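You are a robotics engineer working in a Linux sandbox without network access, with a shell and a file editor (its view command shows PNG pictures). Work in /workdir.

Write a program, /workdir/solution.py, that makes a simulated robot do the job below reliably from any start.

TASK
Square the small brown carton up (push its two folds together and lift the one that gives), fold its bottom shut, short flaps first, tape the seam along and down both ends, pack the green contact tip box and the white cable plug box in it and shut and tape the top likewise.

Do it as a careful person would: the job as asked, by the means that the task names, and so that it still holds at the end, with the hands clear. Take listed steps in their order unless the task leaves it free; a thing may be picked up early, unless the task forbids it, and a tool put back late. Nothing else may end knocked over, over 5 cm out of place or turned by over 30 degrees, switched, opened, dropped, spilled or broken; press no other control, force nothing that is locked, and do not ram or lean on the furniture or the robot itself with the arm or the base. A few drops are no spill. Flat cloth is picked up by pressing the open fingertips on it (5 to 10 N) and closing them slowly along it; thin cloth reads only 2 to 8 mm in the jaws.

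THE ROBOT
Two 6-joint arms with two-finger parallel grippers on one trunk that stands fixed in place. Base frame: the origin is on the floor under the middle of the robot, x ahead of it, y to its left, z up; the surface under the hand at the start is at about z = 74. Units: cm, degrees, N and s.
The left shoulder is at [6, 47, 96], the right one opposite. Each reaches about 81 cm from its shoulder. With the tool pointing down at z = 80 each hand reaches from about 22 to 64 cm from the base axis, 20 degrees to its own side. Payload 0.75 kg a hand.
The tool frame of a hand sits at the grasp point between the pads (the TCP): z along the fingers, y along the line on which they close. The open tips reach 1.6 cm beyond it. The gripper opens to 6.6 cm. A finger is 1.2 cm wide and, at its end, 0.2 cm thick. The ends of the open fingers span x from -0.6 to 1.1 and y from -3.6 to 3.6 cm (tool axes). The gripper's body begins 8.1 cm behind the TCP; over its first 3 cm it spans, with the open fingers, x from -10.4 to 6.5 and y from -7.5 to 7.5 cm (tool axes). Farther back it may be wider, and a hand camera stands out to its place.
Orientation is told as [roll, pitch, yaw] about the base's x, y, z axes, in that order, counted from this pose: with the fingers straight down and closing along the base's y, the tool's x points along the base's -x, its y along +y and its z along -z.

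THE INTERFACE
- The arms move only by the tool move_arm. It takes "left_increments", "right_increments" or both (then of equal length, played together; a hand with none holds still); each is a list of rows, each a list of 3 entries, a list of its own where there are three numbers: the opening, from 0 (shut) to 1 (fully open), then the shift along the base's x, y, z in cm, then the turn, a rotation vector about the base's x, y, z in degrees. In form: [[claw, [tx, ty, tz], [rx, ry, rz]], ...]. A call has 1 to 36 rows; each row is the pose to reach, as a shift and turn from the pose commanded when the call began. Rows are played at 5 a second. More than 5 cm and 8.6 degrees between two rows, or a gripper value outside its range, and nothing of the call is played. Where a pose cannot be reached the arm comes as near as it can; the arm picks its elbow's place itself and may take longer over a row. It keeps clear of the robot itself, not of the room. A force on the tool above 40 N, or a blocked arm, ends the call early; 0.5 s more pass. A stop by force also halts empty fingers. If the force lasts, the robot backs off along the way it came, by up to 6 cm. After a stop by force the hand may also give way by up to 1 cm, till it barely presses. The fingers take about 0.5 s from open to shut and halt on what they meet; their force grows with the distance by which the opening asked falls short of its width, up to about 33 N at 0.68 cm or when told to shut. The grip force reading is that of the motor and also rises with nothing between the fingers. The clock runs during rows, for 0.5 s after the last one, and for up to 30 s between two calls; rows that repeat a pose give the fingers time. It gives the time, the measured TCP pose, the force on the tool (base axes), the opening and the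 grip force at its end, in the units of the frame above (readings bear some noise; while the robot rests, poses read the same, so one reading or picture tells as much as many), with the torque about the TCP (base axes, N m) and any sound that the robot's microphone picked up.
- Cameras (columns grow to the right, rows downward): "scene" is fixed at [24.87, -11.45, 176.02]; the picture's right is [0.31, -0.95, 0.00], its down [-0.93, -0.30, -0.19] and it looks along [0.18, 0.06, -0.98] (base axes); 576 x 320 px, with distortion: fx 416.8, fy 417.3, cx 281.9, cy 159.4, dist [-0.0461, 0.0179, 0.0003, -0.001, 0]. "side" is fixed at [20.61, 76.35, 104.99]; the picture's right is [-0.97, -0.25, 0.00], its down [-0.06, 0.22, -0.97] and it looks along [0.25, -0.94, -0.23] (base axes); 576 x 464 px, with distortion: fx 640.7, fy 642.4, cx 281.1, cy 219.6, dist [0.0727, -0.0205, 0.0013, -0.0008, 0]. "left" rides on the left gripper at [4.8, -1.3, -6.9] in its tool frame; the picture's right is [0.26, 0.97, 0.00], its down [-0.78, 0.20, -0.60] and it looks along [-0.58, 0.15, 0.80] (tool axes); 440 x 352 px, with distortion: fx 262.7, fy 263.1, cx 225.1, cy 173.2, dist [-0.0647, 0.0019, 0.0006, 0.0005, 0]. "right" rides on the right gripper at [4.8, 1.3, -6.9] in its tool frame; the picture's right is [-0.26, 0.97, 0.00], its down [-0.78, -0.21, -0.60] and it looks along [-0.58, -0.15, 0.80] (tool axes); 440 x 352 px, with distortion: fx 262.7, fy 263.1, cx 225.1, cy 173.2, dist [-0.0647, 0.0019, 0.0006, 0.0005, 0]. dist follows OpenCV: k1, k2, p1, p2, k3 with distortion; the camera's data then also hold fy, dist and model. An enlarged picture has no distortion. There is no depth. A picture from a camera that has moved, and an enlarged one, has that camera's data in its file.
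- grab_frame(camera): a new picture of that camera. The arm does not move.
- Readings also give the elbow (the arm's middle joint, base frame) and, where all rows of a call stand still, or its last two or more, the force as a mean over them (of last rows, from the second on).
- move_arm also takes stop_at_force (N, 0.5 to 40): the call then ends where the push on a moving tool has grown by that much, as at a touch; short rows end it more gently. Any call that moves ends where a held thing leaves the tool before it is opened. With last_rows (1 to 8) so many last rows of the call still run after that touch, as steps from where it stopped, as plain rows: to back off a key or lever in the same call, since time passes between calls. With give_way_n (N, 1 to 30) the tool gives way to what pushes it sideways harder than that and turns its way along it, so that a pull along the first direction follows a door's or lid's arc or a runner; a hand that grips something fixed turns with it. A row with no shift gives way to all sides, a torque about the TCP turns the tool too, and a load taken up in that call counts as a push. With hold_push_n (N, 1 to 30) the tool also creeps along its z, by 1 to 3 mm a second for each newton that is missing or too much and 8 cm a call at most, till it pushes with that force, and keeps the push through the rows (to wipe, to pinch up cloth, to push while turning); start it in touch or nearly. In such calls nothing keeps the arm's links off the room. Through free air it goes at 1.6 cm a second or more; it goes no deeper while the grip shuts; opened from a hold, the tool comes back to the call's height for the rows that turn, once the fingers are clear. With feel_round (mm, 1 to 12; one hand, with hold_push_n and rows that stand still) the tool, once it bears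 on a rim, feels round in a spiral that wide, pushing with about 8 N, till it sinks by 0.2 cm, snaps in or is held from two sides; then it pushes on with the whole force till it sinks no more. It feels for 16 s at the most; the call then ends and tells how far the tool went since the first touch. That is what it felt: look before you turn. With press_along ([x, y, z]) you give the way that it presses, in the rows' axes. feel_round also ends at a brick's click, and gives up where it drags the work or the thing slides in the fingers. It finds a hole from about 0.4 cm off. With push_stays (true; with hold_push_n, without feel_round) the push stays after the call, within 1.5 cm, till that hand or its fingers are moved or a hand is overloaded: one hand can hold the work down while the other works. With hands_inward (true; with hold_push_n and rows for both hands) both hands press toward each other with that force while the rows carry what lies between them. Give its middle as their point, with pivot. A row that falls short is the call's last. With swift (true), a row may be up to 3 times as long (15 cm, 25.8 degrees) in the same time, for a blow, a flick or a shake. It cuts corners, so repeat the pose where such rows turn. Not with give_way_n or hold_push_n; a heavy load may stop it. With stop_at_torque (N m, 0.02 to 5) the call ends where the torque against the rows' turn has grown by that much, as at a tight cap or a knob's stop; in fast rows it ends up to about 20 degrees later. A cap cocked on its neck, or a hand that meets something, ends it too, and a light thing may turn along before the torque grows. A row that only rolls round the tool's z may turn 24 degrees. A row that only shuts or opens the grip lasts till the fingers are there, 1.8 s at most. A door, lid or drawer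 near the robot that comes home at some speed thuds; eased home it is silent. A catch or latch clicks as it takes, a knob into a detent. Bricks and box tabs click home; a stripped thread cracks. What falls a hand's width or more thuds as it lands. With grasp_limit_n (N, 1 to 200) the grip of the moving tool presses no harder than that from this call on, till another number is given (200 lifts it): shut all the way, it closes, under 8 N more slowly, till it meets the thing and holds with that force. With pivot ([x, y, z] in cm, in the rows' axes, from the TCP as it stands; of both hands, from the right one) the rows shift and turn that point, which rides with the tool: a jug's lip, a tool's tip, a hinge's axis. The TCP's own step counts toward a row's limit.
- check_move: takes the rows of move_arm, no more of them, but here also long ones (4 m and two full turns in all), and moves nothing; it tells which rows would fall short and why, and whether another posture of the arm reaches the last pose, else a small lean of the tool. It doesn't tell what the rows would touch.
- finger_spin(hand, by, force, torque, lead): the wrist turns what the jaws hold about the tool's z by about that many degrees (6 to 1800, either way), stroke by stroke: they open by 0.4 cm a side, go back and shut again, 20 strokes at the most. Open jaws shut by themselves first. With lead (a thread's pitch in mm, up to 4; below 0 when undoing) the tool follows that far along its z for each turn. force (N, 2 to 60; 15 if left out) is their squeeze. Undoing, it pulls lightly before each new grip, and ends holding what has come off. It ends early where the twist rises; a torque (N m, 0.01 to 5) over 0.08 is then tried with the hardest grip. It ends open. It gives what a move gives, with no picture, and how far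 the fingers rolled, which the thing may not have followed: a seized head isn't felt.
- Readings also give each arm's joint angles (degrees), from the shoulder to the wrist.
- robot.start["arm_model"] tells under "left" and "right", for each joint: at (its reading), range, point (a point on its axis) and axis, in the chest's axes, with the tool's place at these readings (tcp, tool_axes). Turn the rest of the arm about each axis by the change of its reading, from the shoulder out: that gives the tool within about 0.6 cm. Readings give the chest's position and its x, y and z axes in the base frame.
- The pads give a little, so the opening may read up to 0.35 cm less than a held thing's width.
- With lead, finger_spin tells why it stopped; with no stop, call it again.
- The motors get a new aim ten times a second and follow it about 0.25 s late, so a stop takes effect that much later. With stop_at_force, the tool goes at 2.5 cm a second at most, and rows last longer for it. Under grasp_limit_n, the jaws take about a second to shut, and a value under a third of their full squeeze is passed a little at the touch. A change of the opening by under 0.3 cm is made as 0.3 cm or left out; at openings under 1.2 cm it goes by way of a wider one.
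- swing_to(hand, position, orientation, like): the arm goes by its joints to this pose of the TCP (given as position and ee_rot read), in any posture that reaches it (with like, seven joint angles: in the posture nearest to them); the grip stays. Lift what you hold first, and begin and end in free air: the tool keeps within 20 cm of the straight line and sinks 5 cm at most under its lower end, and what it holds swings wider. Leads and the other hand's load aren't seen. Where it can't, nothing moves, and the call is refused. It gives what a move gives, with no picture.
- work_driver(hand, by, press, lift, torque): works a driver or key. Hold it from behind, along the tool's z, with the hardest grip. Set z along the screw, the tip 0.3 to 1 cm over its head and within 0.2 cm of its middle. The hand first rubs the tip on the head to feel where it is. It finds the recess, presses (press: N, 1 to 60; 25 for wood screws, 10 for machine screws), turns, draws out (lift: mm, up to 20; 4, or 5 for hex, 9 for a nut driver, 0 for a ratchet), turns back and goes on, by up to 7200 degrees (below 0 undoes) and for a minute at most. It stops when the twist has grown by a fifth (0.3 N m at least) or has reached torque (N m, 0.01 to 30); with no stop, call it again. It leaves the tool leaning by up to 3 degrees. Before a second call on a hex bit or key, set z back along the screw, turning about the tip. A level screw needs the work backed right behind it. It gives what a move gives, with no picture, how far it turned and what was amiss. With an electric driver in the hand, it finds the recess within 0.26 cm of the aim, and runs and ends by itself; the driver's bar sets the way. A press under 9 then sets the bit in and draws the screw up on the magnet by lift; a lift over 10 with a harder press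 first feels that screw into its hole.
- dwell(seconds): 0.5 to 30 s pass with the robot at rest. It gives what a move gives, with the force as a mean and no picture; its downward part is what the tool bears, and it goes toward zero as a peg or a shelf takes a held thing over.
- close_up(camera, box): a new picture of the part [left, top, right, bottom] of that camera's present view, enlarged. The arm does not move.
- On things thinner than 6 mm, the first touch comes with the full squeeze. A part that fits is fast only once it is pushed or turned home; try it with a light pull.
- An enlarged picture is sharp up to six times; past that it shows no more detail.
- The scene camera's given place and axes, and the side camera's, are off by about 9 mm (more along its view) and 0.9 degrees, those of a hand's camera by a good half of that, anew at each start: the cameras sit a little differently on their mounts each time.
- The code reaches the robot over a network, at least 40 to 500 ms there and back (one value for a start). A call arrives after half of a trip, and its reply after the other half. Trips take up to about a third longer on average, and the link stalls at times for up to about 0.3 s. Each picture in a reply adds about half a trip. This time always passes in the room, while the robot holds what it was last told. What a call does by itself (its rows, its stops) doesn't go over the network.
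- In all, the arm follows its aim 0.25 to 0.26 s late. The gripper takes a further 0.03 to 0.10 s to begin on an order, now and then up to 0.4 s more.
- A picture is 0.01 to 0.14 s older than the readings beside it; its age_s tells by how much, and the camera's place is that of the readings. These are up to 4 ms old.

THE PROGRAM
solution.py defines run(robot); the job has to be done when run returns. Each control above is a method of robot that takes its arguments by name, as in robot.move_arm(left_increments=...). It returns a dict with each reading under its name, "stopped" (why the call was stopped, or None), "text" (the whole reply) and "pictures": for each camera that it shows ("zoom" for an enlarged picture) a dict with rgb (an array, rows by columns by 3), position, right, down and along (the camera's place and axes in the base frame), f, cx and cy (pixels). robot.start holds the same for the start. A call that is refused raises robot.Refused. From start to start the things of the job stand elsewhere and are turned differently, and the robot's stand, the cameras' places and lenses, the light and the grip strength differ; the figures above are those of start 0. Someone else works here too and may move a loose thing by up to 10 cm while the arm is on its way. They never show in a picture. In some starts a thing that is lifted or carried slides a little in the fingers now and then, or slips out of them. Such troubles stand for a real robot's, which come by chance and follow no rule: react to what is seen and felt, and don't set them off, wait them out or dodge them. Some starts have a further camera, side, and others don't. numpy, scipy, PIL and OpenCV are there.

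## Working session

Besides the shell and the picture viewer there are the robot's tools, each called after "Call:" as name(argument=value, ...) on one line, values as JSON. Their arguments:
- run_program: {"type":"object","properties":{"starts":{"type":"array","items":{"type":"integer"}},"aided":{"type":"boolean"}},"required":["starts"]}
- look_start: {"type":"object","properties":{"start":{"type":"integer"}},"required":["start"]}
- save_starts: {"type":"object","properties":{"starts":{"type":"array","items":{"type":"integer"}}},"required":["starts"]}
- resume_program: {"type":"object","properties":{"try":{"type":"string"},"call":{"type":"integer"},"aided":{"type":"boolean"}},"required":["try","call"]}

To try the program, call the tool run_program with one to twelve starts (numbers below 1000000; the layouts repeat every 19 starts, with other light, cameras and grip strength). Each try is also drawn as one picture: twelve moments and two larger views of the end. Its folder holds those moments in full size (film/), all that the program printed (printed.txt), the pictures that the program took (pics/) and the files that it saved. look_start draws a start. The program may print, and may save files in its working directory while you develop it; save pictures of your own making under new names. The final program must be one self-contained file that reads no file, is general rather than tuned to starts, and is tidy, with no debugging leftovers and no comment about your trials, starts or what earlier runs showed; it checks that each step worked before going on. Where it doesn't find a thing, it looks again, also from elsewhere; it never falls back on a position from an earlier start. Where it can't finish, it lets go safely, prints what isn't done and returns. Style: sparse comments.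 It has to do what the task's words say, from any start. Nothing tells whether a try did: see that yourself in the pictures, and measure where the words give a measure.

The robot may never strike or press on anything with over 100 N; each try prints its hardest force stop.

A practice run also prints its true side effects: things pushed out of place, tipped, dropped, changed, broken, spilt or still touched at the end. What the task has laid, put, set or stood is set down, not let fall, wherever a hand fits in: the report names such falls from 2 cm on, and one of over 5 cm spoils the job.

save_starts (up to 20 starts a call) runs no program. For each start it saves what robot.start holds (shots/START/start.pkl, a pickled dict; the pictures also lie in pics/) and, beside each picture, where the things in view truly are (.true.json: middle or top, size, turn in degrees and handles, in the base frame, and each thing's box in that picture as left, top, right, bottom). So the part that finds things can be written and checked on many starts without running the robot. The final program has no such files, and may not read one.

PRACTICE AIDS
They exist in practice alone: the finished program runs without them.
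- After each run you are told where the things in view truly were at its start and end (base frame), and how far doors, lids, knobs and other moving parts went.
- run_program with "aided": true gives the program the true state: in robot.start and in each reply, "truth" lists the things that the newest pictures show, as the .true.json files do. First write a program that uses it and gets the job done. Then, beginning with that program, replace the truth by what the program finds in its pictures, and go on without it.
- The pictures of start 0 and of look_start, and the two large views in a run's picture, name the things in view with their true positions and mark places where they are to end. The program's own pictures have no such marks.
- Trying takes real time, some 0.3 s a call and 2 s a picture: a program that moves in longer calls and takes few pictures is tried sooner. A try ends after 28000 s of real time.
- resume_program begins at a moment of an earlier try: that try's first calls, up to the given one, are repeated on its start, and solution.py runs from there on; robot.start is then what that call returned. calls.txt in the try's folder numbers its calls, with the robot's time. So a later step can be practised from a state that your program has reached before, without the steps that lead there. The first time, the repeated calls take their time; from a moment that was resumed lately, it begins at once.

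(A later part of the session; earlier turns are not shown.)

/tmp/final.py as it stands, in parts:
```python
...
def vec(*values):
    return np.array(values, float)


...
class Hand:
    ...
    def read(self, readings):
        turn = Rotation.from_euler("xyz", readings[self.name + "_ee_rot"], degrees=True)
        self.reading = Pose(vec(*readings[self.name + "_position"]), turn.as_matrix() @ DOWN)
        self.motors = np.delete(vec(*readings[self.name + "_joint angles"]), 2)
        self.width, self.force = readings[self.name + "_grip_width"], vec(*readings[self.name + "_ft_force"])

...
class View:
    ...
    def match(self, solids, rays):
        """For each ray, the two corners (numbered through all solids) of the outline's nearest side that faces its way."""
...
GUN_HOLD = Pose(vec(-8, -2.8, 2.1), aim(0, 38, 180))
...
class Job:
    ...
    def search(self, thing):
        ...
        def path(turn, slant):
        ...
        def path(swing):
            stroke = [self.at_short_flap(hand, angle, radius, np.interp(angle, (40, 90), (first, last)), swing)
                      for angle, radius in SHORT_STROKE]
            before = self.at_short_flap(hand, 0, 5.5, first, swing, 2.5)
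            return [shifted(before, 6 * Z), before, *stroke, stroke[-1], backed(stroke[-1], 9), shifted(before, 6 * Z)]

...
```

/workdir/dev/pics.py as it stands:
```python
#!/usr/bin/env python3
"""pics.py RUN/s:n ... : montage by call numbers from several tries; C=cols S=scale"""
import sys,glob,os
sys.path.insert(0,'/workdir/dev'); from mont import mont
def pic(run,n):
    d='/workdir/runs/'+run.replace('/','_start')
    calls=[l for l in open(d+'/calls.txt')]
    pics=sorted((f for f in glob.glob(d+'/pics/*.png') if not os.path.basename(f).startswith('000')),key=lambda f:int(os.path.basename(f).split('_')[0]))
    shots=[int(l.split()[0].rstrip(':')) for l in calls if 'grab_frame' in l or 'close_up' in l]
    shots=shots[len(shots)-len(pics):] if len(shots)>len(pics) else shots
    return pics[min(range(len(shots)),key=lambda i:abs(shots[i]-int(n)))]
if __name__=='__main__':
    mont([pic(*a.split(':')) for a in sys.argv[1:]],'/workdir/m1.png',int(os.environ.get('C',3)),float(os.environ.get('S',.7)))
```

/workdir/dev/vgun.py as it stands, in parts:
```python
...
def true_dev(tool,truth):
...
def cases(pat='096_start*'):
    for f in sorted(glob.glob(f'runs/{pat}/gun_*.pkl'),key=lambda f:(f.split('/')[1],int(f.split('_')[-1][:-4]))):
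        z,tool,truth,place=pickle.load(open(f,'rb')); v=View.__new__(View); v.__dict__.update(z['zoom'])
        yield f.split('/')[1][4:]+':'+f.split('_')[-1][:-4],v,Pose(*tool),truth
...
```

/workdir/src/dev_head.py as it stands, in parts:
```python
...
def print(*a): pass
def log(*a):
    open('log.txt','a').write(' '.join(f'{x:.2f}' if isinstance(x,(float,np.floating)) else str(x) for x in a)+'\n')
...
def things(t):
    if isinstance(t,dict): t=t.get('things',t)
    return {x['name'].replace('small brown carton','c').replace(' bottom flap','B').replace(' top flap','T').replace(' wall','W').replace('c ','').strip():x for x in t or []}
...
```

```bash
cd /workdir && cat dev/g.sh dev/w.py | head -40; awk '/MARK shut_flapsT/{f=1} f' runs/100_start31/log.txt | grep -v "gun lies\|tape  2 None" | cut -c1-170 | sed -n 1,75p
```

```text
#!/bin/bash
# g.sh RUN/start pattern : compact roller log
cd /workdir; grep "roller\|>> .*heard\|tilt\|hold\|RETRY\|  tape " runs/${1/\//_start}/log.txt | python3 -c "
import sys,re
out=[]
for l in sys.stdin:
    l=re.sub(r'np.float64|array|[()]','',l); l=re.sub(r'(\d\.\d)\d+',r'\1',l); l=re.sub(r' +',' ',l).strip(); l=re.sub(r' c \[.*','',l).replace('[ ','[').replace(', ',',')
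    out.append(l)
h=''
for l in out:
    if l.startswith('>>'): h+=' '+l.split('heard:')[1]; continue
    if re.search(r'''$2''',l): print(l,h)
    h=''
"
#!/usr/bin/env python3
"""w.py RUN starts... : wall presses, compact: up_goal/depth -> true (along,across,up) twist width rip"""
import sys,re,glob
for s in sys.argv[2:] or sorted(int(d.split('start')[1]) for d in glob.glob(f'/workdir/runs/{sys.argv[1]}_*')):
    print('==',s); rip=''; out=''
    for l in open(f'/workdir/runs/{sys.argv[1]}_start{s}/log.txt'):
        l=re.sub(r'np.float64|array|[()]','',l)
        if '>>' in l and 'heard' in l: rip+='R'*l.count('rip')+'S'*l.count('snap'); continue
        if 'hold' in l: out+='\n'+l.split(']')[0].strip()+']'
        m=re.match(r'\s*(\d+) (-?13\.5), (-?[\d.]+), (-?[\d.]+),.*roller \[(.*?)\] dev \[(.*?)\].* w ([\d.]+)',l)
        if m:
            r=[float(x) for x in m[5].split()]; d=[float(x) for x in m[6].split()]
            if m[2]!=globals().get('last'): out+='\n  '+m[2]+':'
            last=m[2]; out+=f' {m[3]}/{float(m[4]):.1f}>{r[2]:.1f},{r[1]:.1f},t{d[2]:.0f}{rip}'
        if 'roller' in l: rip=''
    print(out.strip()); last=None
MARK shut_flapsT 609
  see 612 tape  2 [ 49.9 -68.8 -23.6] 
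  see 612 tape  2 [ 49.8 -69.    1.8] 
  see 612 tape  2 [  39.9  -60.5 -186.6] 
  see 612 tape  2 [ 50.6 -66.5 168.9] 
  see 615 tape  1 [ 49.1 -68.2 -22.2] [ 0.2  0.3 -0.2]
   618 gun l[-0.28 -0.59 -0.29] r[ 0.13 -0.08 -0.14] W89.2 backB:90 backT:90 c:[31.5, -22.7, 79.2] y129.0 t90 frontB:90 frontT:90 leftB:90 leftT:90 rightB:90 rightT:90
  see 620 carto 1 [ 38.6 -16.9 -51.   -0.7  90.   90.   90.   90. ] [ 0.3  0.4 -0. ]
  tilt (-30, 65, 0) 11.41
  hold [-1.01 -1.47  0.2   0.01] [0.15 0.23 0.06 0.03] 0.83
  hold [-1.01 -1.54  0.21  0.01] [0.15 0.22 0.06 0.03] 0.81
  tilt (-30, 65, 0) 5.28
   631 (15.5, -4.6) roller [13.7 -2.5 -8.6] dev [ 4. -8. -4.] e [ 0.8 -1.2  1.8] w 1.97 c [ 37.7 -16.5 127. ]
   633 ((13.5, -4.6), 0, array([0., 0., 0.])) roller [13.8 -2.6 -8.6] dev [  4. -10.  -3.] e [ 0.2 -0.3  1.3] w 1.97 c [ 35.7 -13.8 124. ]
   635 ((13.5, -4.6), np.float64(0.1), array([-0.3, -0.3, -0.9])) roller [14.  -3.3 -8.7] dev [  5. -11.  -4.] e [ 0.2 -0.2  0.8] w 2.01 c [ 34.9 -12.8 123. ]
   637 ((13.5, -4.6), np.float64(1.0), array([-0.5, -0.4, -1. ])) roller [13.9 -3.7 -8.7] dev [  4. -11.  -4.] e [ 0.5 -0.4  1.4] w 2.01 c [ 34.9 -12.8 123. ]
   639 ((13.5, -4.6), np.float64(1.4), array([-0.6, -0.5, -1. ])) roller [14.  -3.7 -8.7] dev [  5. -11.  -3.] e [ 0.6 -0.6  1.6] w 2.01 c [ 34.9 -12.8 123. ]
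   641 ((13.5, -3), np.float64(0.8), array([-0.7, -0.5, -1. ])) roller [13.9 -4.7 -8.6] dev [  4. -11.  -3.] e [-0.2  0.1  0.2] w 1.97 c [ 34.9 -12.8 123. ]
   643 ((13.5, -3), np.float64(1.6), array([-0.3, -0.2, -0.7])) roller [13.8 -4.7 -8.4] dev [  3. -12.  -2.] e [-0.1  0.2  0.4] w 1.94 c [ 34.9 -12.8 123. ]
   645 ((13.5, -3), np.float64(1.8), array([-0.2, -0.2, -0.6])) roller [13.9 -4.7 -8.5] dev [  3. -13.  -2.] e [-0.1 -0.   0.3] w 1.94 c [ 34.9 -12.8 123. ]
   647 ((13.5, -3), np.float64(2.0), array([-0.2, -0.2, -0.5])) roller [14.  -4.7 -8.5] dev [  3. -13.  -1.] e [ 0.1 -0.1  0.3] w 1.90 c [ 34.9 -12.8 123. ]
   649 ((13.5, -1.3), np.float64(1.4), array([-0.2, -0.2, -0.4])) roller [14.  -3.8 -8.7] dev [ 3. -7.  0.] e [-0.6  0.6 -1. ] w 1.90 c [ 34.9 -12.8 123. ]
   651 ((13.5, -1.3), np.float64(1.6), array([0.2, 0.2, 0.3])) roller [13.9 -3.1 -8.2] dev [ 3. -7. -0.] e [-0.5  0.8 -1.1] w 1.90 c [ 34.9 -12.8 123. ]
   653 ((13.5, -1.3), np.float64(1.8), array([0.4, 0.3, 0.8])) roller [13.8 -3.1 -7.7] dev [ 3. -8. -0.] e [-0.5  0.6 -1. ] w 1.90 c [ 34.9 -12.8 123. ]
   655 ((13.5, -1.3), np.float64(2.0), array([0.4, 0.3, 0.9])) roller [13.9 -2.7 -7.9] dev [ 3. -7.  0.] e [-0.4  0.7 -1.1] w 1.90 c [ 34.9 -12.8 123. ]
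   657 (11.2, 2.5) roller [18.7 -2.1 -5.3] dev [ 0. -6.  0.] e [ 0.1  0.  -0.9] w 1.90 c [ 34.9 -12.8 123. ]
   659 ((11, 1.5), 0, array([0., 0., 0.])) roller [17.6 -3.2 -8.1] dev [ 1. -6. -0.] e [-0.1  0.2 -2.9] w 1.90 c [ 34.9 -12.8 123. ]
   661 ((11, 1.5), np.float64(1.6), array([0.6, 0.3, 0. ])) roller [17.5 -2.8 -8.5] dev [ 1. -8. -0.] e [-0.2  0.2 -1.8] w 1.90 c [ 34.9 -12.8 123. ]
   663 ((11, 1.5), np.float64(1.8), array([0.6, 0.3, 0. ])) roller [17.5 -2.9 -8.5] dev [ 1. -9. -1.] e [-0.1  0.3 -1.5] w 1.90 c [ 34.9 -12.8 123. ]
   665 ((11, 1.5), np.float64(2.0), array([0.6, 0.2, 0. ])) roller [17.5 -2.8 -8.5] dev [ 0. -9. -1.] e [ 0.1  0.1 -1.4] w 1.90 c [ 34.9 -12.8 123. ]
   667 ((9, 1.5), np.float64(1.4), array([0.4, 0.2, 0. ])) roller [15.5 -4.3 -8.4] dev [  1. -10.  -1.] e [-0.4 -0.  -2.2] w 1.90 c [ 34.9 -12.8 123. ]
   669 ((9, 1.5), np.float64(1.6), array([0.8, 0.5, 0. ])) roller [15.5 -4.  -8.4] dev [  0. -11.  -1.] e [-0.2  0.1 -2. ] w 1.90 c [ 34.9 -12.8 123. ]
   671 ((9, 1.5), np.float64(1.8), array([0.8, 0.5, 0. ])) roller [15.4 -3.9 -8.4] dev [  1. -12.  -2.] e [-0.1  0.2 -1.9] w 1.90 c [ 34.9 -12.8 123. ]
   673 ((9, 1.5), np.float64(2.0), array([0.7, 0.4, 0. ])) roller [15.3 -5.2 -8.3] dev [ -0. -14.  -2.] e [-0.1  0.2 -1.9] w 1.90 c [ 34.9 -12.8 123. ]
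   675 ((7, 1.5), np.float64(1.4), array([0.7, 0.3, 0. ])) roller [13.7 -5.9 -8.3] dev [  1. -14.  -1.] e [-0.2  0.1 -2.6] w 1.90 c [ 34.9 -12.8 123. ]
   677 ((7, 1.5), np.float64(1.6), array([0.9, 0.6, 0. ])) roller [13.7 -5.1 -8.4] dev [  0. -13.  -1.] e [-0.2  0.1 -2.3] w 1.90 c [ 34.9 -12.8 123. ]
   679 ((7, 1.5), np.float64(1.8), array([0.9, 0.7, 0. ])) roller [13.6 -5.  -8.4] dev [  0. -14.  -1.] e [-0.2  0.2 -2.1] w 1.90 c [ 34.9 -12.8 123. ]
   681 ((7, 1.5), np.float64(2.0), array([0.7, 0.6, 0. ])) roller [13.7 -5.4 -8.3] dev [  1. -14.  -1.] e [-0.4  0.2 -2. ] w 1.90 c [ 34.9 -12.8 123. ]
   683 ((5, 1.5), np.float64(1.4), array([0.8, 0.6, 0. ])) roller [13.6 -5.2 -8.4] dev [  1. -12.   1.] e [-0.1 -0.3 -2.5] w 1.90 c [ 34.9 -12.8 123. ]
   685 ((5, 1.5), np.float64(1.6), array([0.7, 1. , 0. ])) roller [13.7 -4.6 -8.3] dev [  0. -13.   2.] e [ 0.  -0.1 -2.1] w 1.90 c [ 34.9 -12.8 123. ]
   687 ((5, 1.5), np.float64(1.8), array([0.4, 1. , 0. ])) roller [13.6 -4.7 -8.4] dev [  1. -12.   1.] e [-0.1 -0.2 -2. ] w 1.90 c [ 34.9 -12.8 123. ]
   689 ((5, 1.5), np.float64(2.0), array([0.3, 1. , 0. ])) roller [13.5 -4.7 -8.4] dev [  1. -12.   1.] e [-0.1 -0.2 -1.7] w 1.90 c [ 34.9 -12.8 123. ]
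  RETRY no tape is heard to come off the roll tape>lay_tape
  see 700 tape  2 [ 56.3 -70.9 -19.6] 
  see 700 tape  2 [ 56.  -71.1   4.4] 
  see 700 tape  2 [ 54.9 -69.8 -55.5] 
  see 703 tape  2 [ 56.3 -70.8 -19.6] 
  see 703 tape  2 [ 56.  -71.    1.8] 
  see 703 tape  2 [ 55.2 -74.4 -10.8] 
  see 703 tape  2 [ 54.1 -70.3 -61.6] 
  see 706 tape  1 [ 55.6 -70.7 -19.3] [ 0.2  0.2 -0.3]
   711 gun l[-0.29 -0.62 -0.27] r[0.26 0.14 0.39] W89.2 backB:90 backT:90 c:[27.6, -17.5, 79.2] y123.0 t90 frontB:90 frontT:90 leftB:90 leftT:90 rightB:90 rightT:90
  >> 713 stopped in row 11 (right hand): the held thing left the tool; the commanded pose is now the measured one
  RETRY a thing slipped out of the fingers return_gun>put_gun_back>_travel2>travel>move>play
  see 718 tape  2 [ 48.4 -69.4 -20.5] 
  see 718 tape  2 [ 47.9 -69.3  15.6] 
  see 718 tape  2 [ 35.8 -67.3 183.4] 
  see 718 tape  2 [  47.9  -66.1 -176.8] 
  see 721 tape  2 [ 48.4 -69.4 -20.7] 
  see 721 tape  2 [ 47.9 -69.3  15. ] 
  see 721 tape  2 [ 35.8 -67.3 183.3] 
  see 721 tape  2 [  47.9  -66.  -176.9] 
  see 724 tape  1 [ 47.7 -68.9 -18.5] [0.4 0.4 0.5]
   729 gun l[ 0.2   0.52 -0.14] r[ 0.18 -0.03 -0.01] W89.2 backB:90 backT:90 c:[27.6, -17.5, 79.2] y123.0 t90 frontB:90 frontT:90 leftB:90 leftT:90 rightB:90 rightT:90
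  see 731 carto 1 [ 35.2 -12.5 -57.   -0.6  90.   90.   90.   90. ] [ 0.3  0.3 -0. ]
  tilt (0, 56, 12) 3.40
  hold [ 7.39  0.33 -1.63  0.23] [0.45 0.42 0.8  0.08] 0.86
  hold [ 7.39  0.33 -1.63  0.23] [0.45 0.42 0.8  0.08] 0.86
  tilt (0, 56, 12) -1.59
   740 (15.5, -4.6) roller [15.4 -1.5 -2.8] dev [0. 5. 0.] e [-0.1  0.  -0. ] w 2.18 c [ 34.9 -12.8 123. ]
   742 ((13.5, -4.6), 0, array([0., 0., 0.])) roller [13.5 -1.5 -2.6] dev [-1.  5.  1.] e [-0.2  0.1  0.2] w 2.18 c [ 34.9 -12.8 123. ]
  >> 743 heard: rip
   744 ((13.5, -4.6), np.float64(0.2), array([ 0.1,  0. , -0.1])) roller [13.6 -1.2 -2.6] dev [-1.  5.  1.] e [-0.1  0.   0.4] w 2.18 c [ 34.9 -12.8 123. ]
   746 ((13.5, -3), np.float64(0.2), array([-0. , -0. , -0.3])) roller [13.7 -1.2 -1.3] dev [-0.  5.  2.] e [-0.1  0.2  0.2] w 2.21 c [ 34.8 -12.7 123. ]
  >> 747 heard: rip
```

```bash
cd /workdir && ls runs/100_start31/gun_*; cat dev/vgun.py; sed -n '619,632p' runs/100_start31/calls.txt | cut -c1-100
```

```text
runs/100_start31/gun_306.pkl
runs/100_start31/gun_308.pkl
runs/100_start31/gun_624.pkl
runs/100_start31/gun_626.pkl
runs/100_start31/gun_735.pkl
runs/100_start31/gun_737.pkl
import sys,pickle,glob,os
os.chdir('/workdir')
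exec(''.join(open(f).read() for f in sorted(glob.glob('src/[a-z]_*.py'))+['src/dev_head.py']))
def log(*a): print(*a)
def true_dev(tool,truth):
    g=things(truth).get('red tape gun')
    if not g or 'centre' not in g: return None
    C=vec(*g['centre']); H=vec(*g['handles'][0]); G=tool.R@GUN_HOLD.R.T; d=vec(9.35,1.65,0.1)
    def f(x):
        M=Rotation.from_rotvec(x).as_matrix()@G; e=[*((M@d-(C-H))/0.06),(np.degrees(np.arccos(M[2,2]))-g['tilt'])/0.4,*(G.T@x/vec(.02,.2,.2))]
        e.append(np.hypot(M[0,0],M[1,0])*wrap(bearing(M[:,0])-g['yaw'])/0.4); return e
    x=least_squares(f,np.zeros(3)).x; M=Rotation.from_rotvec(x).as_matrix()@G
    return G.T@np.degrees(x), H+M@vec(23.15,-3.3,0)
def cases(pat='096_start*'):
    for f in sorted(glob.glob(f'runs/{pat}/gun_*.pkl'),key=lambda f:(f.split('/')[1],int(f.split('_')[-1][:-4]))):
        z,tool,truth,place=pickle.load(open(f,'rb')); v=View.__new__(View); v.__dict__.update(z['zoom'])
        yield f.split('/')[1][4:]+':'+f.split('_')[-1][:-4],v,Pose(*tool),truth
def draw(view,solids,rays=None,col=(255,255,255)):
    im=view.rgb.copy()
    for c in solids: cv2.polylines(im,[cv2.convexHull(view.project(c).astype(np.int32))],True,col,1)
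    if rays is not None:
        for p in view.middle+view.focal*rays[:,:2]: cv2.circle(im,tuple(p.astype(int)),2,(0,255,0),-1)
    return im
def sheet(ims,cols,s=.7):
    ims=[cv2.resize(i,(int(576*s),int(320*s)),interpolation=cv2.INTER_AREA) for i in ims]
    while len(ims)%cols: ims.append(ims[0]*0)
    cv2.imwrite('m1.png',np.vstack([np.hstack(ims[i:i+cols]) for i in range(0,len(ims),cols)])[...,::-1])
619 1114.6 s move_arm
620 1114.9 s close_up
621 1123.1 s move_arm
622 1126.7 s move_arm
623 1129.2 s move_arm
624 1129.5 s close_up
625 1131.6 s move_arm
626 1131.9 s close_up
627 1134.2 s move_arm
628 1135.3 s move_arm
629 1136.5 s move_arm
630 1138.2 s move_arm
631 1138.4 s grab_frame
632 1139.9 s move_arm
```

```bash
cd /workdir && S=.75 C=3 dev/pics.py 100/31:624 100/31:626 100/31:631 100/31:735 100/31:737 100/31:740; python3 - <<'EOF'
exec(open('/workdir/dev/vgun.py').read())
import builtins
for n,v,tool,truth in cases('100_start31'):
    r=true_dev(tool,truth)
    if r: 
        dev,P=r; g=things(truth)['red tape gun']; G=tool.R@GUN_HOLD.R.T
        builtins.print(n,dev.round(1),'handle in tool-gun frame',((vec(*g['handles'][0])-tool.p)@G).round(1))
EOF
```

```text
start31:306 [0.4 9.8 0.2] handle in tool-gun frame [-3.8 -0.   2.3]
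start31:308 [-0.5 10.1 -0. ] handle in tool-gun frame [-3.8 -0.   2.4]
start31:624 [0.1 0.8 0.2] handle in tool-gun frame [-4.7  0.   1.4]
start31:626 [-0.7  0.5 -0.1] handle in tool-gun frame [-4.7  0.   1.4]
start31:735 [-0.1  4.9 -0.1] handle in tool-gun frame [-4.8  0.1  1.7]
start31:737 [-1.3  4.6 -0.3] handle in tool-gun frame [-4.8  0.1  1.8]
```

View /workdir/m1.png

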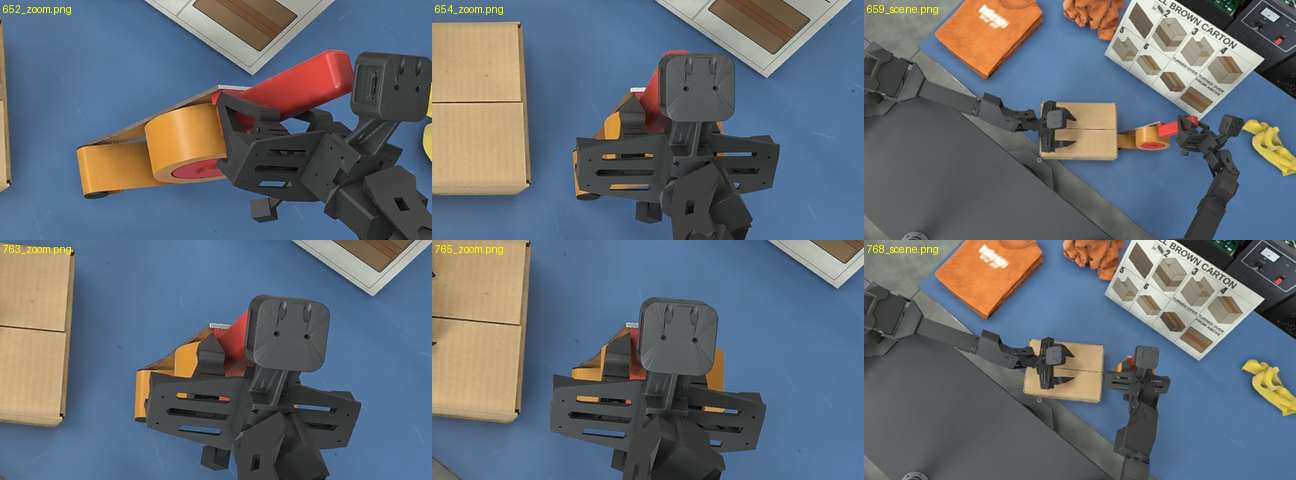

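```bash
cd /workdir && dev/g.sh 100/35 '.' | cut -c1-130 | sed -n 1,62p; grep "  tape \|RETRY" runs/100_start35/log.txt | cut -c1-150
```

```text
gun lies 0 [44.5 -66.6 -8.3] {'name': 'red tape gun','centre': [41.1,-66.6,76.9],'size': [30.7,12.5,5.8],'yaw': -6.0,'tilt': 0,'fo
RETRY the arm was stopped: stopped in row 2 right hand: the force on the tool passed its limit at 43 N the readings are from after
RETRY the arm was stopped: stopped in row 2 right hand: the force on the tool passed its limit at 41 N the readings are from after
RETRY the arm was stopped: stopped in row 2 right hand: the force on the tool passed its limit at 40 N the readings are from after
RETRY cannot slide the flat carton into place attempt>square_up>break_open>slide_flat 
gun lies 0 [44.4 -66.5 -8.2] {'name': 'red tape gun','centre': [41.1,-66.6,76.9],'size': [30.7,12.5,5.8],'yaw': -6.0,'tilt': 0,'fo
tilt -30,65,0 23.0 
hold [4.9 -2.5 -0.2 -0.1] [0.2 0.4 0.0 0.0] 0.9 
hold [4.9 -1.2 -0.1 -0.1] [0.1 0.2 0.0 0.0] 0.9 
tilt -30,65,0 25 
432 15.5,-4.6 roller [15.6 -0.1 -6. ] dev [-0. 5. -0.] e [0.2 0.1 -0.9] w 2.1 
434 13.5,-4.6,0,[0.,0.,0.] roller [13.9 0. -6.1] dev [0. 6. 2.] e [0. 0.1 -0.7] w 2.2 
436 13.5,-4.6,0.5,[0. ,0. ,0.3] roller [14. -0.1 -6.2] dev [-1. 6. 3.] e [-0. 0. -0.7] w 2.2 
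438 13.5,-4.6,1.0,[0.1,0. ,0.5] roller [13.8 -0.1 -6.1] dev [-1. 5. 4.] e [0.1 -0.1 -0.7] w 2.2 
440 13.5,-4.6,1.4,[0. ,0. ,0.6] roller [14. -0.1 -6.5] dev [-1. 5. 6.] e [0.1 -0.1 -0.6] w 2.2 
442 13.5,-3,1.3,[0. ,0. ,0.6] roller [13.9 -0.3 -4.8] dev [-0. 5. 6.] e [0. 0.1 -0.6] w 2.2 
444 13.5,-3,1.5,[0.1,0.1,0.6] roller [13.9 -0.3 -5. ] dev [0. 5. 6.] e [0. -0.1 -0.7] w 2.2   rip
446 13.5,-1.3,1.4,[0.2,0.1,0.7] roller [13.8 -0.1 -2.8] dev [-0. 5. 6.] e [0.1 0.1 -0.5] w 2.2   rip
448 11.2,2.5 roller [12.3 1.1 1.7] dev [-1. 8. 2.] e [0.3 0. -0.2] w 2.2 
450 11,1.5,0,[0.,0.,0.] roller [12.4 1.2 1.6] dev [-0. 8. 2.] e [0.1 -0. 0.7] w 2.2   rip
452 9,1.5,-0.7,[-0.3,-0.1,0. ] roller [12.1 1.1 1.8] dev [-0. 9. 4.] e [0.3 -0.5 0. ] w 2.2 
454 9,1.5,-0.5,[-0.6,0.7,0. ] roller [8.4 0.1 1.7] dev [-2. 4. 1.] e [-0.2 0.2 0.1] w 2.2   rip
456 7,1.5,-0.6,[-0.1,0. ,0. ] roller [7. 0.2 1.7] dev [-1. 4. 0.] e [-0. 0.2 -0.1] w 2.1   rip
458 5,1.5,-0.5,[0. ,-0.3,0. ] roller [5.3 0.1 1.7] dev [-1. 4. 0.] e [-0.1 0.2 -0.1] w 2.1   rip
470 3,1.5,0,[0.,0.,0.] roller [3.1 0. 1.8] dev [-1. 3. -0.] e [-0. 0.1 0.5] w 2.1   rip
472 1,1.5,-0.5,[-0. ,-0.4,0. ] roller [1. -0.8 1.8] dev [-0. 3. -0.] e [-0.2 0.2 -0.1] w 2.1   rip
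474 -1,1.5,-0.5,[0.3,-0.4,0. ] roller [-0.5 -0.7 1.8] dev [-1. 3. 0.] e [-0.1 0.2 -0.1] w 2.1   rip
476 -3,1.5,-0.5,[0.3,-0.5,0. ] roller [-2.5 -0.5 1.8] dev [-1. 3. 0.] e [0.1 0.3 -0.1] w 2.1   rip
478 -5,1.5,-0.4,[0.2,-0.5,0. ] roller [-4.4 -0.6 1.8] dev [-1. 2. -0.] e [0.1 0.3 -0. ] w 2.1   rip
480 -7,1.5,-0.4,[0.1,-0.6,0. ] roller [-6.5 -0.8 1.8] dev [-1. 3. -0.] e [0.1 0.3 -0. ] w 2.1   rip
482 -9,1.5,-0.4,[0. ,-0.5,0. ] roller [-8.7 -0.9 1.8] dev [-1. 3. -0.] e [0.1 0.4 -0. ] w 2.1   rip
484 -11,1.5,-0.4,[0.1,-0.5,0. ] roller [-10.7 -1. 1.8] dev [-1. 3. -0.] e [0. 0.3 -0. ] w 2.1   rip
486 -14.3,-0.2 roller [-14.2 -1. -0.7] dev [-1. 4. 0.] e [-0.2 0. -0.5] w 2.1 
488 -13.5,-0.3,0,[0.,0.,0.] roller [-13.8 -1.4 -1.7] dev [-1. 2. -2.] e [-0.1 0. -1. ] w 2.2   rip
490 -13.5,-2.4,-0.2,[0.1,0.1,0.7] roller [-13.7 -1.3 -2.2] dev [-0. 2. -2.] e [0. -0.2 -0.1] w 2.2 
492 -13.5,-2.4,0.0,[0.1,0.1,0.4] roller [-13.8 -1.3 -2.9] dev [-0. 2. -2.] e [-0. -0.1 -0.3] w 2.2 
494 -13.5,-2.4,0.3,[0.1,0.1,0.5] roller [-13.8 -1.6 -3.2] dev [0. 1. -3.] e [-0.2 0. -0.7] w 2.2 
496 -13.5,-2.4,0.7,[0.1,0.1,0.7] roller [-13.7 -2.1 -3.6] dev [1. -1. -5.] e [-0.1 0.1 -1. ] w 2.2 
498 -13.5,-4.4,0.5,[0.1,0.1,0.9] roller [-13.9 -2.1 -4.7] dev [2. -2. -5.] e [0.1 -0.2 -0.1] w 2.2 
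500 -13.5,-4.4,0.8,[0.1,0.1,0.6] roller [-13.8 -2.4 -5.3] dev [3. -3. -5.] e [-0. -0.1 -0.2] w 2.2 
502 -13.5,-4.4,1.1,[0.1,0.1,0.5] roller [-13.8 -2.8 -5.8] dev [3. -4. -6.] e [-0.2 -0.1 -0.4] w 2.3 
504 -13.5,-4.4,1.4,[0.1,0.1,0.6] roller [-13.9 -3.1 -6.4] dev [4. -6. -7.] e [-0.1 -0. -0.8] w 2.3 
506 -19,5 roller [-20.6 -0.6 3.9] dev [-0. 4. -5.] e [-0.1 0.5 -0.9] w 2.2   snap
gun lies 0 [44.6 -66.8 -8.3] {'name': 'red tape gun','centre': [41.3,-66.9,76.9],'size': [30.7,12.5,5.8],'yaw': -6.0,'tilt': 0,'fo
tape [0.4 0.4 0.4 0.4 0.4 0.4 0.4 0.4 0.4 0.4 0.4] 
tape [0.5 0. -0. ] 
gun lies 0 [44.6 -66.8 -8.4] {'name': 'red tape gun','centre': [41.3,-66.9,76.9],'size': [30.7,12.5,5.8],'yaw': -6.0,'tilt': 0,'fo
tilt -30,65,0 23.2 
hold [0.7 -2.3 0.0 -0.2] [0.1 0.4 0.0 0.0] 0.7 
hold [-0.0 -1.1 0.1 -0.0] [0.1 0.2 0.0 0.0] 0.8 
tilt -30,65,0 25 
559 15.5,-4.6 roller [15.5 -0. -6.2] dev [0. 1. -0.] e [-0.1 0.3 -0.9] w 2.1 
561 13.5,-4.6,0,[0.,0.,0.] roller [13.8 -0.1 -6.4] dev [-1. 1. 1.] e [-0.2 0.2 -0.7] w 2.2 
563 13.5,-4.6,0.5,[0.1,0.1,0.4] roller [13.8 -0.1 -6.2] dev [-1. 1. 3.] e [-0.3 0.2 -0.8] w 2.2 
565 13.5,-4.6,1.1,[0.2,0.2,0.7] roller [14. 0.3 -6.3] dev [-1. -0. 4.] e [-0.3 0.1 -0.8] w 2.2 
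567 13.5,-4.6,1.7,[0.3,0.3,0.9] roller [14.1 0.6 -6.3] dev [-1. -2. 6.] e [-0.3 0.2 -0.8] w 2.2 
569 13.5,-3,1.4,[0.4,0.3,0.9] roller [14.1 0.7 -4.5] dev [-2. -3. 6.] e [-0.4 0.4 -0.7] w 2.2 
571 13.5,-3,1.6,[0.3,0.3,0.8] roller [14.1 0.7 -4.7] dev [-2. -3. 6.] e [-0.3 0.3 -0.7] w 2.2   rip
573 13.5,-1.3,1.4,[0.3,0.3,0.7] roller [14.1 0.7 -3. ] dev [-2. -3. 6.] e [-0.3 0.5 -0.7] w 2.2 
575 13.5,-1.3,1.6,[0.3,0.3,0.7] roller [14.2 0.6 -3. ] dev [-2. -3. 6.] e [-0.3 0.3 -0.7] w 2.2   rip
577 11.2,2.5 roller [12.8 2.1 1.5] dev [-0. 3. 1.] e [-0. 0. -0.4] w 2.1 
579 11,1.5,0,[0.,0.,0.] roller [13.9 1.2 -0.4] dev [-2. 2. 3.] e [-0.2 -0.4 -1.3] w 2.2   rip
  RETRY the arm was stopped: stopped in row 2 (right hand): the force on the tool passed its limit at 43 N (the readings are from after the stop); the
  RETRY the arm was stopped: stopped in row 2 (right hand): the force on the tool passed its limit at 41 N (the readings are from after the stop); the
  RETRY the arm was stopped: stopped in row 2 (right hand): the force on the tool passed its limit at 40 N (the readings are from after the stop); the
  RETRY cannot slide the flat carton into place attempt>square_up>break_open>slide_flat
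  tape [0.43 0.44 0.45 0.46 0.47 0.48 0.47 0.48 0.47 0.47 0.46]
  tape [ 0.52  0.   -0.  ]
  tape [0.19 0.2  0.21 0.22 0.25 0.27 0.29 0.31 0.33 0.35 0.38]
  tape [0.54 0.01]
  RETRY the right hand cannot reach [ 46. -60. 100.] tape>lay_tape>bring_gun>_travel2>travel
  tape [0.18 0.2  0.2  0.21 0.23 0.26 0.29 0.3  0.34 0.36 0.38]
  tape [0.54 0.01]
  RETRY the right hand cannot reach [ 46. -60. 100.] tape>lay_tape>bring_gun>_travel2>travel
  tape [0.18 0.19 0.2  0.21 0.23 0.25 0.28 0.31 0.33 0.35 0.38]
  tape [0.54 0.01]
  RETRY the right hand cannot reach [ 46. -60. 100.] tape>lay_tape>bring_gun>_travel2>travel
  tape [0.17 0.17 0.18 0.19 0.21 0.24 0.26 0.29 0.31 0.34 0.36]
  tape [0.53 0.01]
  RETRY the right hand cannot reach [ 46. -60. 100.] tape>lay_tape>bring_gun>_travel2>travel
  tape [0.15 0.16 0.17 0.18 0.2  0.23 0.26 0.28 0.31 0.35 0.36]
  tape [0.53 0.01]
  RETRY the seam is not taped all along attempt>tape
  RETRY the right hand cannot reach [ 46. -60. 100.] tape>lay_tape>bring_gun>_travel2>travel
  tape [0.14 0.15 0.16 0.17 0.2  0.23 0.25 0.28 0.31 0.34 0.37]
  tape [0.54 0.01 0.  ]
  RETRY the right hand cannot reach [ 46. -60. 100.] tape>lay_tape>bring_gun>_travel2>travel
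  tape [0.14 0.14 0.15 0.17 0.2  0.22 0.25 0.27 0.31 0.34 0.36]
  tape [0.54 0.02 0.  ]
  RETRY the right hand cannot reach [ 46. -60. 100.] tape>lay_tape>bring_gun>_travel2>travel
  tape [0.13 0.14 0.14 0.16 0.19 0.22 0.24 0.27 0.3  0.34 0.37]
  tape [0.54 0.01 0.  ]
  RETRY the right hand cannot reach [ 46. -60. 100.] tape>lay_tape>bring_gun>_travel2>travel
  tape [0.13 0.13 0.14 0.15 0.18 0.21 0.24 0.27 0.3  0.33 0.36]
  tape [0.54 0.01 0.  ]
  RETRY the right hand cannot reach [ 46. -60. 100.] tape>lay_tape>bring_gun>_travel2>travel
  tape [0.12 0.12 0.14 0.15 0.18 0.2  0.24 0.26 0.29 0.33 0.35]
  tape [0.54 0.01 0.  ]
  RETRY the right hand cannot reach [ 46. -60. 100.] tape>lay_tape>bring_gun>_travel2>travel
  tape [0.11 0.11 0.13 0.13 0.17 0.19 0.23 0.25 0.29 0.33 0.36]
  tape [ 0.53  0.01 -0.01]
  RETRY the seam is not taped all along attempt>tape
  RETRY the right hand cannot reach [ 46. -60. 100.] tape>lay_tape>bring_gun>_travel2>travel
  tape [0.1  0.11 0.11 0.13 0.16 0.19 0.22 0.25 0.28 0.32 0.35]
  tape [0.52 0.01 0.  ]
  RETRY the right hand cannot reach [ 46. -60. 100.] tape>lay_tape>bring_gun>_travel2>travel
  tape [0.1  0.11 0.11 0.13 0.15 0.18 0.22 0.25 0.28 0.32 0.35]
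  tape [0.52 0.   0.  ]
  RETRY the right hand cannot reach [ 46. -60. 100.] tape>lay_tape>bring_gun>_travel2>travel
  tape [0.09 0.1  0.11 0.12 0.15 0.18 0.22 0.24 0.28 0.32 0.35]
  tape [ 0.53  0.01 -0.  ]
  RETRY the right hand cannot reach [ 46. -60. 100.] tape>lay_tape>bring_gun>_travel2>travel
  tape [0.09 0.1  0.11 0.13 0.15 0.18 0.21 0.25 0.28 0.32 0.35]
  tape [ 0.52  0.01 -0.  ]
  RETRY the right hand cannot reach [ 46. -60. 100.] tape>lay_tape>bring_gun>_travel2>travel
```

```bash
cd /workdir && for s in 35 25 29 21; do grep -m2 -h "(-14.3, -0.2) roller\|(11.2, 2.5) roller" runs/100_start$s/log.txt | awk -v s=$s '{printf "100/%s:%s ", s, $1}'; done > /tmp/l; cat /tmp/l; python3 - <<'EOF'
import sys; sys.path.insert(0,'/workdir/dev')
from pics import pic
import cv2,numpy as np
ims=[]
for a in open('/tmp/l').read().split():
    im=cv2.imread(pic(*a.split(':'))); ims.append(cv2.resize(im[90:290,130:470],None,fx=1.0,fy=1.0,interpolation=cv2.INTER_CUBIC))
cv2.imwrite('/workdir/m1.png',np.vstack([np.hstack(ims[0::2]),np.hstack(ims[1::2])]))
EOF
```

```text
100/35:448 100/35:486 100/25:337 100/25:373 100/29:334 100/29:370 100/21:356 100/21:392 
```

View /workdir/m1.png

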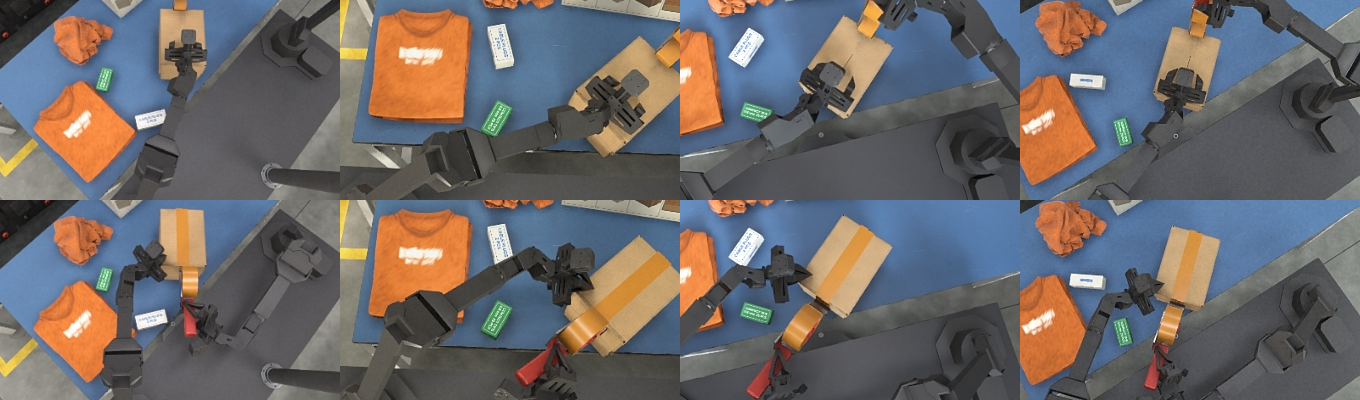

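```bash
cd /workdir && cat > dev/p.py <<'EOF'
#!/usr/bin/env python3
"""p.py RUN: one line per tape pass"""
import sys,re,glob
for d in sorted(glob.glob(f'/workdir/runs/{sys.argv[1]}_*'),key=lambda d:int(d.split('start')[1])):
    passes=[]; rip=''; T='B'
    for l in open(d+'/log.txt'):
        l=re.sub(r'np.float64|array|[()]','',l)
        if 'MARK pack' in l: T='T'
        if '>>' in l and 'heard' in l: rip+='R'*l.count('rip')+'S'*l.count('snap'); continue
        if l.startswith('  hold'): hold=[float(x) for x in re.search(r'\[(.*?)\]',l)[1].split()]
        m=re.match(r'\s*(\d+) (-?[\d.]+), (-?[\d.]+)(, -?[\d.]+)?.*roller \[(.*?)\] dev \[(.*?)\] e \[(.*?)\] w ([\d.]+)',l)
        if m:
            a,u=float(m[2]),float(m[3]); r=[float(x) for x in m[5].split()]; dv=[float(x) for x in m[6].split()]
            if a>15 and not m[4]: passes.append({'n':m[1],'T':T,'hold':hold,'w':float(m[8]),1:[],2:[],3:[],'free':(r,u,dv)})
            if m[4] and passes: passes[-1][1 if a>13 else 3 if a<-13 else 2].append((a,u,r,dv,rip))
            if a<-14 and not m[4] and a>-15 and passes: passes[-1]['end']=(r,dv)
            rip=''
    for p in passes:
        def wall(w): return '' if not w else f"y{w[0][2][1]:+.1f} dz{w[0][2][2]-w[0][1]:+.1f} "+'|'.join(''.join((x[4] or '.') for x in w if x[1]==u) for u in dict.fromkeys(x[1] for x in w))
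        t=p[2]; r,u,dv=p['free']
        print(d.split('start')[1],p['T'],p['n'],f"h{p['hold'][0]:.0f}/{dv[1]:.0f}",wall(p[1]),'' if not t else f"  top {t[0][2][1]:+.1f} {t[len(t)//2][2][1]:+.1f} {t[-1][2][1]:+.1f} "+''.join(x[4] or '.' for x in t),' ',(f"d{p['end'][1][1]:.0f} " if 'end' in p else '')+wall(p[3]))
EOF
chmod +x dev/p.py; dev/p.py 100 | cut -c1-150
```

```text
21 B 342 h11/10 y-0.4 dz-0.7 ....|R|R   top -0.3 -0.0 -0.2 RRRRRRRRRRRR   d11 y-0.2 dz-1.3 R|...R|....
21 T 681 h11/12 y-0.3 dz-1.8 R|R|RS   top +0.2 -0.7 -0.7 RRRRRRRRRRRR   d9 y-1.5 dz-1.7 ....|....|....
21 T 799 h9/10 y-0.4 dz-1.7 R|RRS|R   top -0.1 -0.9 -0.8 RRRRRRRRRRRR   d6 y-2.0 dz-1.9 R|....|S...
21 T 900 h11/12 y-0.6 dz-1.5 R|RRS|R   top +0.0 -0.8 -0.7 RRRRRRRRRRRR   d9 y-1.0 dz-1.4 R|.R|RS
22 B 440 h1/2 y-0.2 dz-1.2 ....|....|...R   top -1.0 -0.5 -0.3 ....R........   
22 B 572 h7/9 y-0.0 dz-0.3 ....|....|....   top -0.4 +0.0 +0.1 ................   
22 B 814 h4/5 y+0.0 dz-1.7 ....|R|R   top -0.0 -1.1 -0.0 RR....R....................R........   d9 y+0.0 dz+1.5 R|....|....
23 B 328 h2/6 y+1.0 dz-1.7 ....|....|R   top +1.4 +0.7 +0.9 RRRRRRRRRRRR   d3 y+0.1 dz-1.7 R|.R|....
23 T 703 h12/13 y-0.2 dz-1.1 R|RS|R   top +0.1 +0.3 +0.1 RRRRRRRRRRRR   d11 y-0.2 dz-1.2 R|R|RRS
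23 T 810 h6/7 y+0.1 dz-1.5 R|RS|R   top +0.3 +0.1 +0.2 RRRRRRRRRRRR   d6 y-0.0 dz-1.0 R|R|RRS
24 B 312 h10/11 y+0.1 dz-1.1 ....|R|R   top -0.0 -0.3 -0.6 RRRRRRRRRRRR   d9 y-0.4 dz-1.6 R|..R|....
24 T 656 h12/13 y-0.4 dz-1.8 R|RRS|R   top -0.0 -1.1 -1.1 RRRRRRRRRRRR   d9 y-1.4 dz-1.7 ..R|.R|RS
25 B 323 h11/13 y-0.1 dz-1.3 ....|R|R   top -0.3 -0.5 -0.8 RRRRRRRRRRRR   d10 y-0.8 dz-1.3 R|..R|....
25 T 638 h14/16 y-0.4 dz-1.6 R|RRS|R   top -0.0 -0.1 -0.2 RRRRRRRRRRRR   d14 y-0.1 dz-1.7 R|..R|.RS
27 B 351 h13/13 y-0.1 dz-0.8 ....|.R|R   top +0.1 +0.1 +0.1 RRRRRRRRRRRR   d13 y+0.4 dz-1.4 ..R|R|R
27 T 732 h13/13 y-0.1 dz-1.0 R|RS|R   top -0.1 -0.2 +0.2 RRRRRRRRRRRR   d13 y-0.3 dz-1.3 R|..R|RS
29 B 320 h9/12 y+0.1 dz-1.4 ....|R|R   top +0.5 -1.0 -0.8 RRRRRRRRRRRR   d9 y-1.1 dz-1.4 R|....|....
29 B 442 h9/12 y+0.2 dz-1.3 ....|.R|R   top +0.9 -0.3 -0.6 RRRRRRRRRRRR   d8 y-1.2 dz-1.6 .R|R|R
29 T 731 h8/11 y-0.0 dz-0.7 R|RS|....   top +0.2 -0.2 -0.5 RRRRRRRRRRRR   d8 y-0.5 dz-0.8 R|R|R
31 B 311 h9/10 y-0.2 dz-1.0 ....|R|R   top +0.1 -0.7 -0.9 RRRRRRRRRRRR   d7 y-1.1 dz-1.2 R|...R|....
31 T 631 h-1/-8 y-2.6 dz-4.0 ....|....|....   top -3.2 -5.9 -4.7 ................   
31 T 740 h7/5 y-1.5 dz+2.0 .R|.R|.R   top -1.5 -2.5 -4.1 ................   
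32 B 333 h11/12 y+0.2 dz-0.9 ....|R|R   top +0.4 -0.8 -0.9 RRRRRRRRRRRR   d10 y-0.4 dz-1.2 R|....|R
32 T 773 h13/14 y-0.2 dz-0.7 R|RS|....   top -0.1 -0.4 -0.7 R....RRR....RRRRRR   d12 y-1.1 dz-1.4 R|...R|.RS
34 B 340 h10/9 y-0.1 dz-1.0 ....|.R|R   top -0.3 -0.6 -3.6 RRRRRRRRRRR..S.   d7 y-1.3 dz-1.9 ....|....|....
34 B 510 h11/11 y+0.3 dz-1.3 ....|...R|..R   top +0.8 +0.4 -0.4 RRRRRRRRRRRR   d7 y-1.2 dz-1.4 R|.R|....
34 T 824 h13/13 y-0.2 dz-1.2 R|RS|R   top +0.3 -0.2 -0.2 RRRRRRRRRRRR   d12 y-0.5 dz-1.4 R|.R|RS
35 B 432 h5/5 y+0.0 dz-1.5 ....|.R|R   top +1.2 -0.8 -1.0 R.RRRRRRRRRRR   d4 y-1.4 dz-1.4 R|....|....
35 B 559 h-0/1 y-0.1 dz-1.8 ....|.R|.R   top +1.2 +0.9 -2.3 RR........................................   d-17 y-4.5 dz+2.1 ....|....|....
37 B 300 h15/16 y-0.2 dz-1.6 ....|R|.R   top -0.2 -0.1 -0.6 RRRRRRRRRRRR   d15 y-0.4 dz-2.2 R|R|....
37 T 632 h15/16 y-0.4 dz-1.3 R|.RS|R   top -0.1 -0.2 -0.3 RRRRRRRRRRRR   d14 y-0.4 dz-2.4 R|R|RS
```

```bash
cd /workdir && awk '/MARK stand_up/{f=1} f' runs/100_start22/log.txt | grep -v "gun lies\|tape  2 \|tilt" | sed 's/np.float64//g; s/array//g; s/  */ /g' | cut -c1-190 | sed -n '22,60p'
```

```text
 281 pressed F l[ 4. -4. -3.] r[ 0. 0. 21.] l[ 0.06 0.27 -0.63] r[ 0.17 0.14 -0.08] W92.1 c:[55.6, -10.7, 87.6] y115.0 t90 frontB:90 frontT:2 leftB:90 rightB:90
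 see 284 carto 2 [ 48.1 -14.9 -65.1 -1.5 90. 0. 90. 90. ] [ 0.2 -0.2 -0.1]
 289 pinched 0.24 l[-0.02 0.01 -0.3 ] r[ 0.1 0.11 -0.14] W92.0 c:[55.5, -10.7, 87.6] y115.0 t90 frontB:90 frontT:2 leftB:90 rightB:90
 291 twisted l[-0.2 -0.2 0.96] r[ 0.24 -0.01 -0.15] W92.0 backB:59 c:[55.6, -10.8, 87.6] y115.0 t90 frontB:90 frontT:2 leftB:90 rightB:90
 see 294 carto 1 [ 47.9 -15.1 -65.7 0. 40. 40. 90. 90. ] [ 0.4 -0.2 0.3]
 see 296 carto 1 [ 47.9 -12.6 -47.4 0.5 40. 40. 90. 90. ] [ 0.3 -0.2 0.6]
 299 twisted l[-0.22 -0.19 1.4 ] r[-0.11 -0.02 0.46] W89.8 backB:68 c:[54.2, -6.6, 87.7] y133.0 t90 frontB:51 leftB:88 rightB:88
 302 taken F l[-1. -2. 10.] r[-2. -0. 3.] l[-0.2 -0.18 1.29] r[-0.21 0.02 -1.05] W89.8 backB:68 c:[54.2, -6.6, 87.7] y133.0 t90 frontB:51 leftB:88 rightB:88
 304 taken F l[ 0. -1. 9.] r[ 2. -0. 13.] l[ 0.01 -0.06 1.32] r[ 0.03 0.15 -0.34] W89.5 backB:68 c:[54.4, -6.5, 87.6] y133.0 t90 frontB:51 frontT:2 leftB:88 rightB:89
 306 taken F l[ 0. 2. 11.] r[ 4. -1. 20.] l[0.12 0.02 1.29] r[0.06 0.22 0.22] W89.5 backB:68 c:[54.5, -6.4, 87.6] y133.0 t90 frontB:51 frontT:2 leftB:88 rightB:89
 313 pressed F l[ 2. -4. -4.] r[-3. -2. 21.] l[-0.2 0.16 -0.07] r[-0.16 0.37 -0.1 ] W88.9 backB:90 backT:2 c:[54.1, -6.7, 87.6] y133.0 t90 frontB:51 leftB:90 rightB:90
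 see 318 carto 2 [ 48.1 -12.6 -47.5 0.7 40. 90. 90. 90. ] [ 0.5 -0.1 -0.5]
 323 down F l[-0. 2. 16.] r[-1. 0. 22.] l[-0.19 -0.27 -0.12] r[-0.18 0.36 -0.08] W88.8 backB:90 backT:2 c:[54.1, -6.7, 87.6] y133.0 t90 frontB:90 leftB:90 rightB:90
 325 shut F l[-1. 0. 16.] r[-9. -4. -4.] l[-0.19 -0.27 -0.12] r[-0.08 0.03 -0.06] W88.8 backB:90 backT:3 c:[54.0, -6.8, 87.6] y133.0 t90 frontB:90 leftB:90 rightB:90
MARK shut_flaps 326
 see 332 tape 1 [ 58.5 -59.6 -12.2] [ 0.2 -0. 0.8]
 335 gun l[-0.19 -0.25 -0.15] r[ 0.35 0.18 -0.09] W88.8 backB:90 backT:3 c:[54.0, -6.8, 87.6] y133.0 t90 frontB:90 leftB:90 rightB:90
 see 337 carto 1 [ 47.9 -12.7 -46.8 1.8 90. 90. 90. 90. ] [ 0.3 -0.2 0.2]
 hold [ 1.03 -0.25 -0.22 0.23] [0.41 0.94 0.5 0.07] 0.67
 hold [ 1.18 -0. -0.3 0.23] [0.29 0.49 0.31 0.06] 0.57
 >> 346 stopped in row 5 (right hand): the arm was blocked; the commanded pose is now the measured one
 >> 347 stopped in row 7 (right hand): the arm was blocked; the commanded pose is now the measured one
 RETRY the arm was stopped: stopped in row 7 (right hand): the arm was blocked; the commanded pose is now the measured one tape>lay_tape>move>play
 >> 348 right hand out of reach, approached as far as the arm can: row 7 (row 7: the arm is stretched; short by 1.0 cm and 0.0 degrees)
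 >> 349 right hand out of reach, approached as far as the arm can: row 4 (row 4: the arm is stretched; short by 0.7 cm and 0.0 degrees)
 >> 350 right hand out of reach, approached as far as the arm can: row 1 (row 1: the arm is stretched; short by 1.0 cm and 1.0 degrees)
 see 369 tape 1 [ 58. -58.9 -7.6] [ 0.1 -0.1 0.4]
 374 gun l[-0.17 -0.18 0.79] r[ 0.34 -0.54 0.56] W88.8 backB:77 backT:2 c:[54.1, -6.7, 87.6] y133.0 t90 frontB:76 leftB:89 rightB:89
 see 376 carto 1 [ 48. -12.7 -46.9 1.9 90. 90. 90. 90. ] [ 0.3 -0.2 0.1]
 hold [ 3.03 -0.22 -0.26 0.77] [0.37 0.95 0.52 0.06] 0.67
 hold [ 3.01 -0.66 -0.02 0.83] [0.28 0.47 0.31 0.06] 0.70
 >> 386 stopped in row 5 (right hand): the arm was blocked; the commanded pose is now the measured one
 >> 387 stopped in row 6 (right hand): the arm was blocked; the commanded pose is now the measured one
 RETRY the arm was stopped: stopped in row 6 (right hand): the arm was blocked; the commanded pose is now the measured one tape>lay_tape>move>play
 >> 388 right hand out of reach, approached as far as the arm can: row 10 (row 10: the arm is stretched; short by 1.2 cm and 1.0 degrees)
 >> 392 stopped in row 15 (right hand): the held thing left the tool; the commanded pose is now the measured one
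 RETRY a thing slipped out of the fingers return_gun>put_gun_back>_travel2>travel>move>play
 see 402 tape 1 [ 56.6 -64.1 20.8] [ 0.4 -0.2 0.8]
 405 gun l[ 0.13 0.48 -0.56] r[ 0.08 0.02 -0.12] W88.8 backB:90 backT:2 c:[54.1, -6.7, 87.6] y133.0 t90 frontB:88 leftB:90 rightB:90
```

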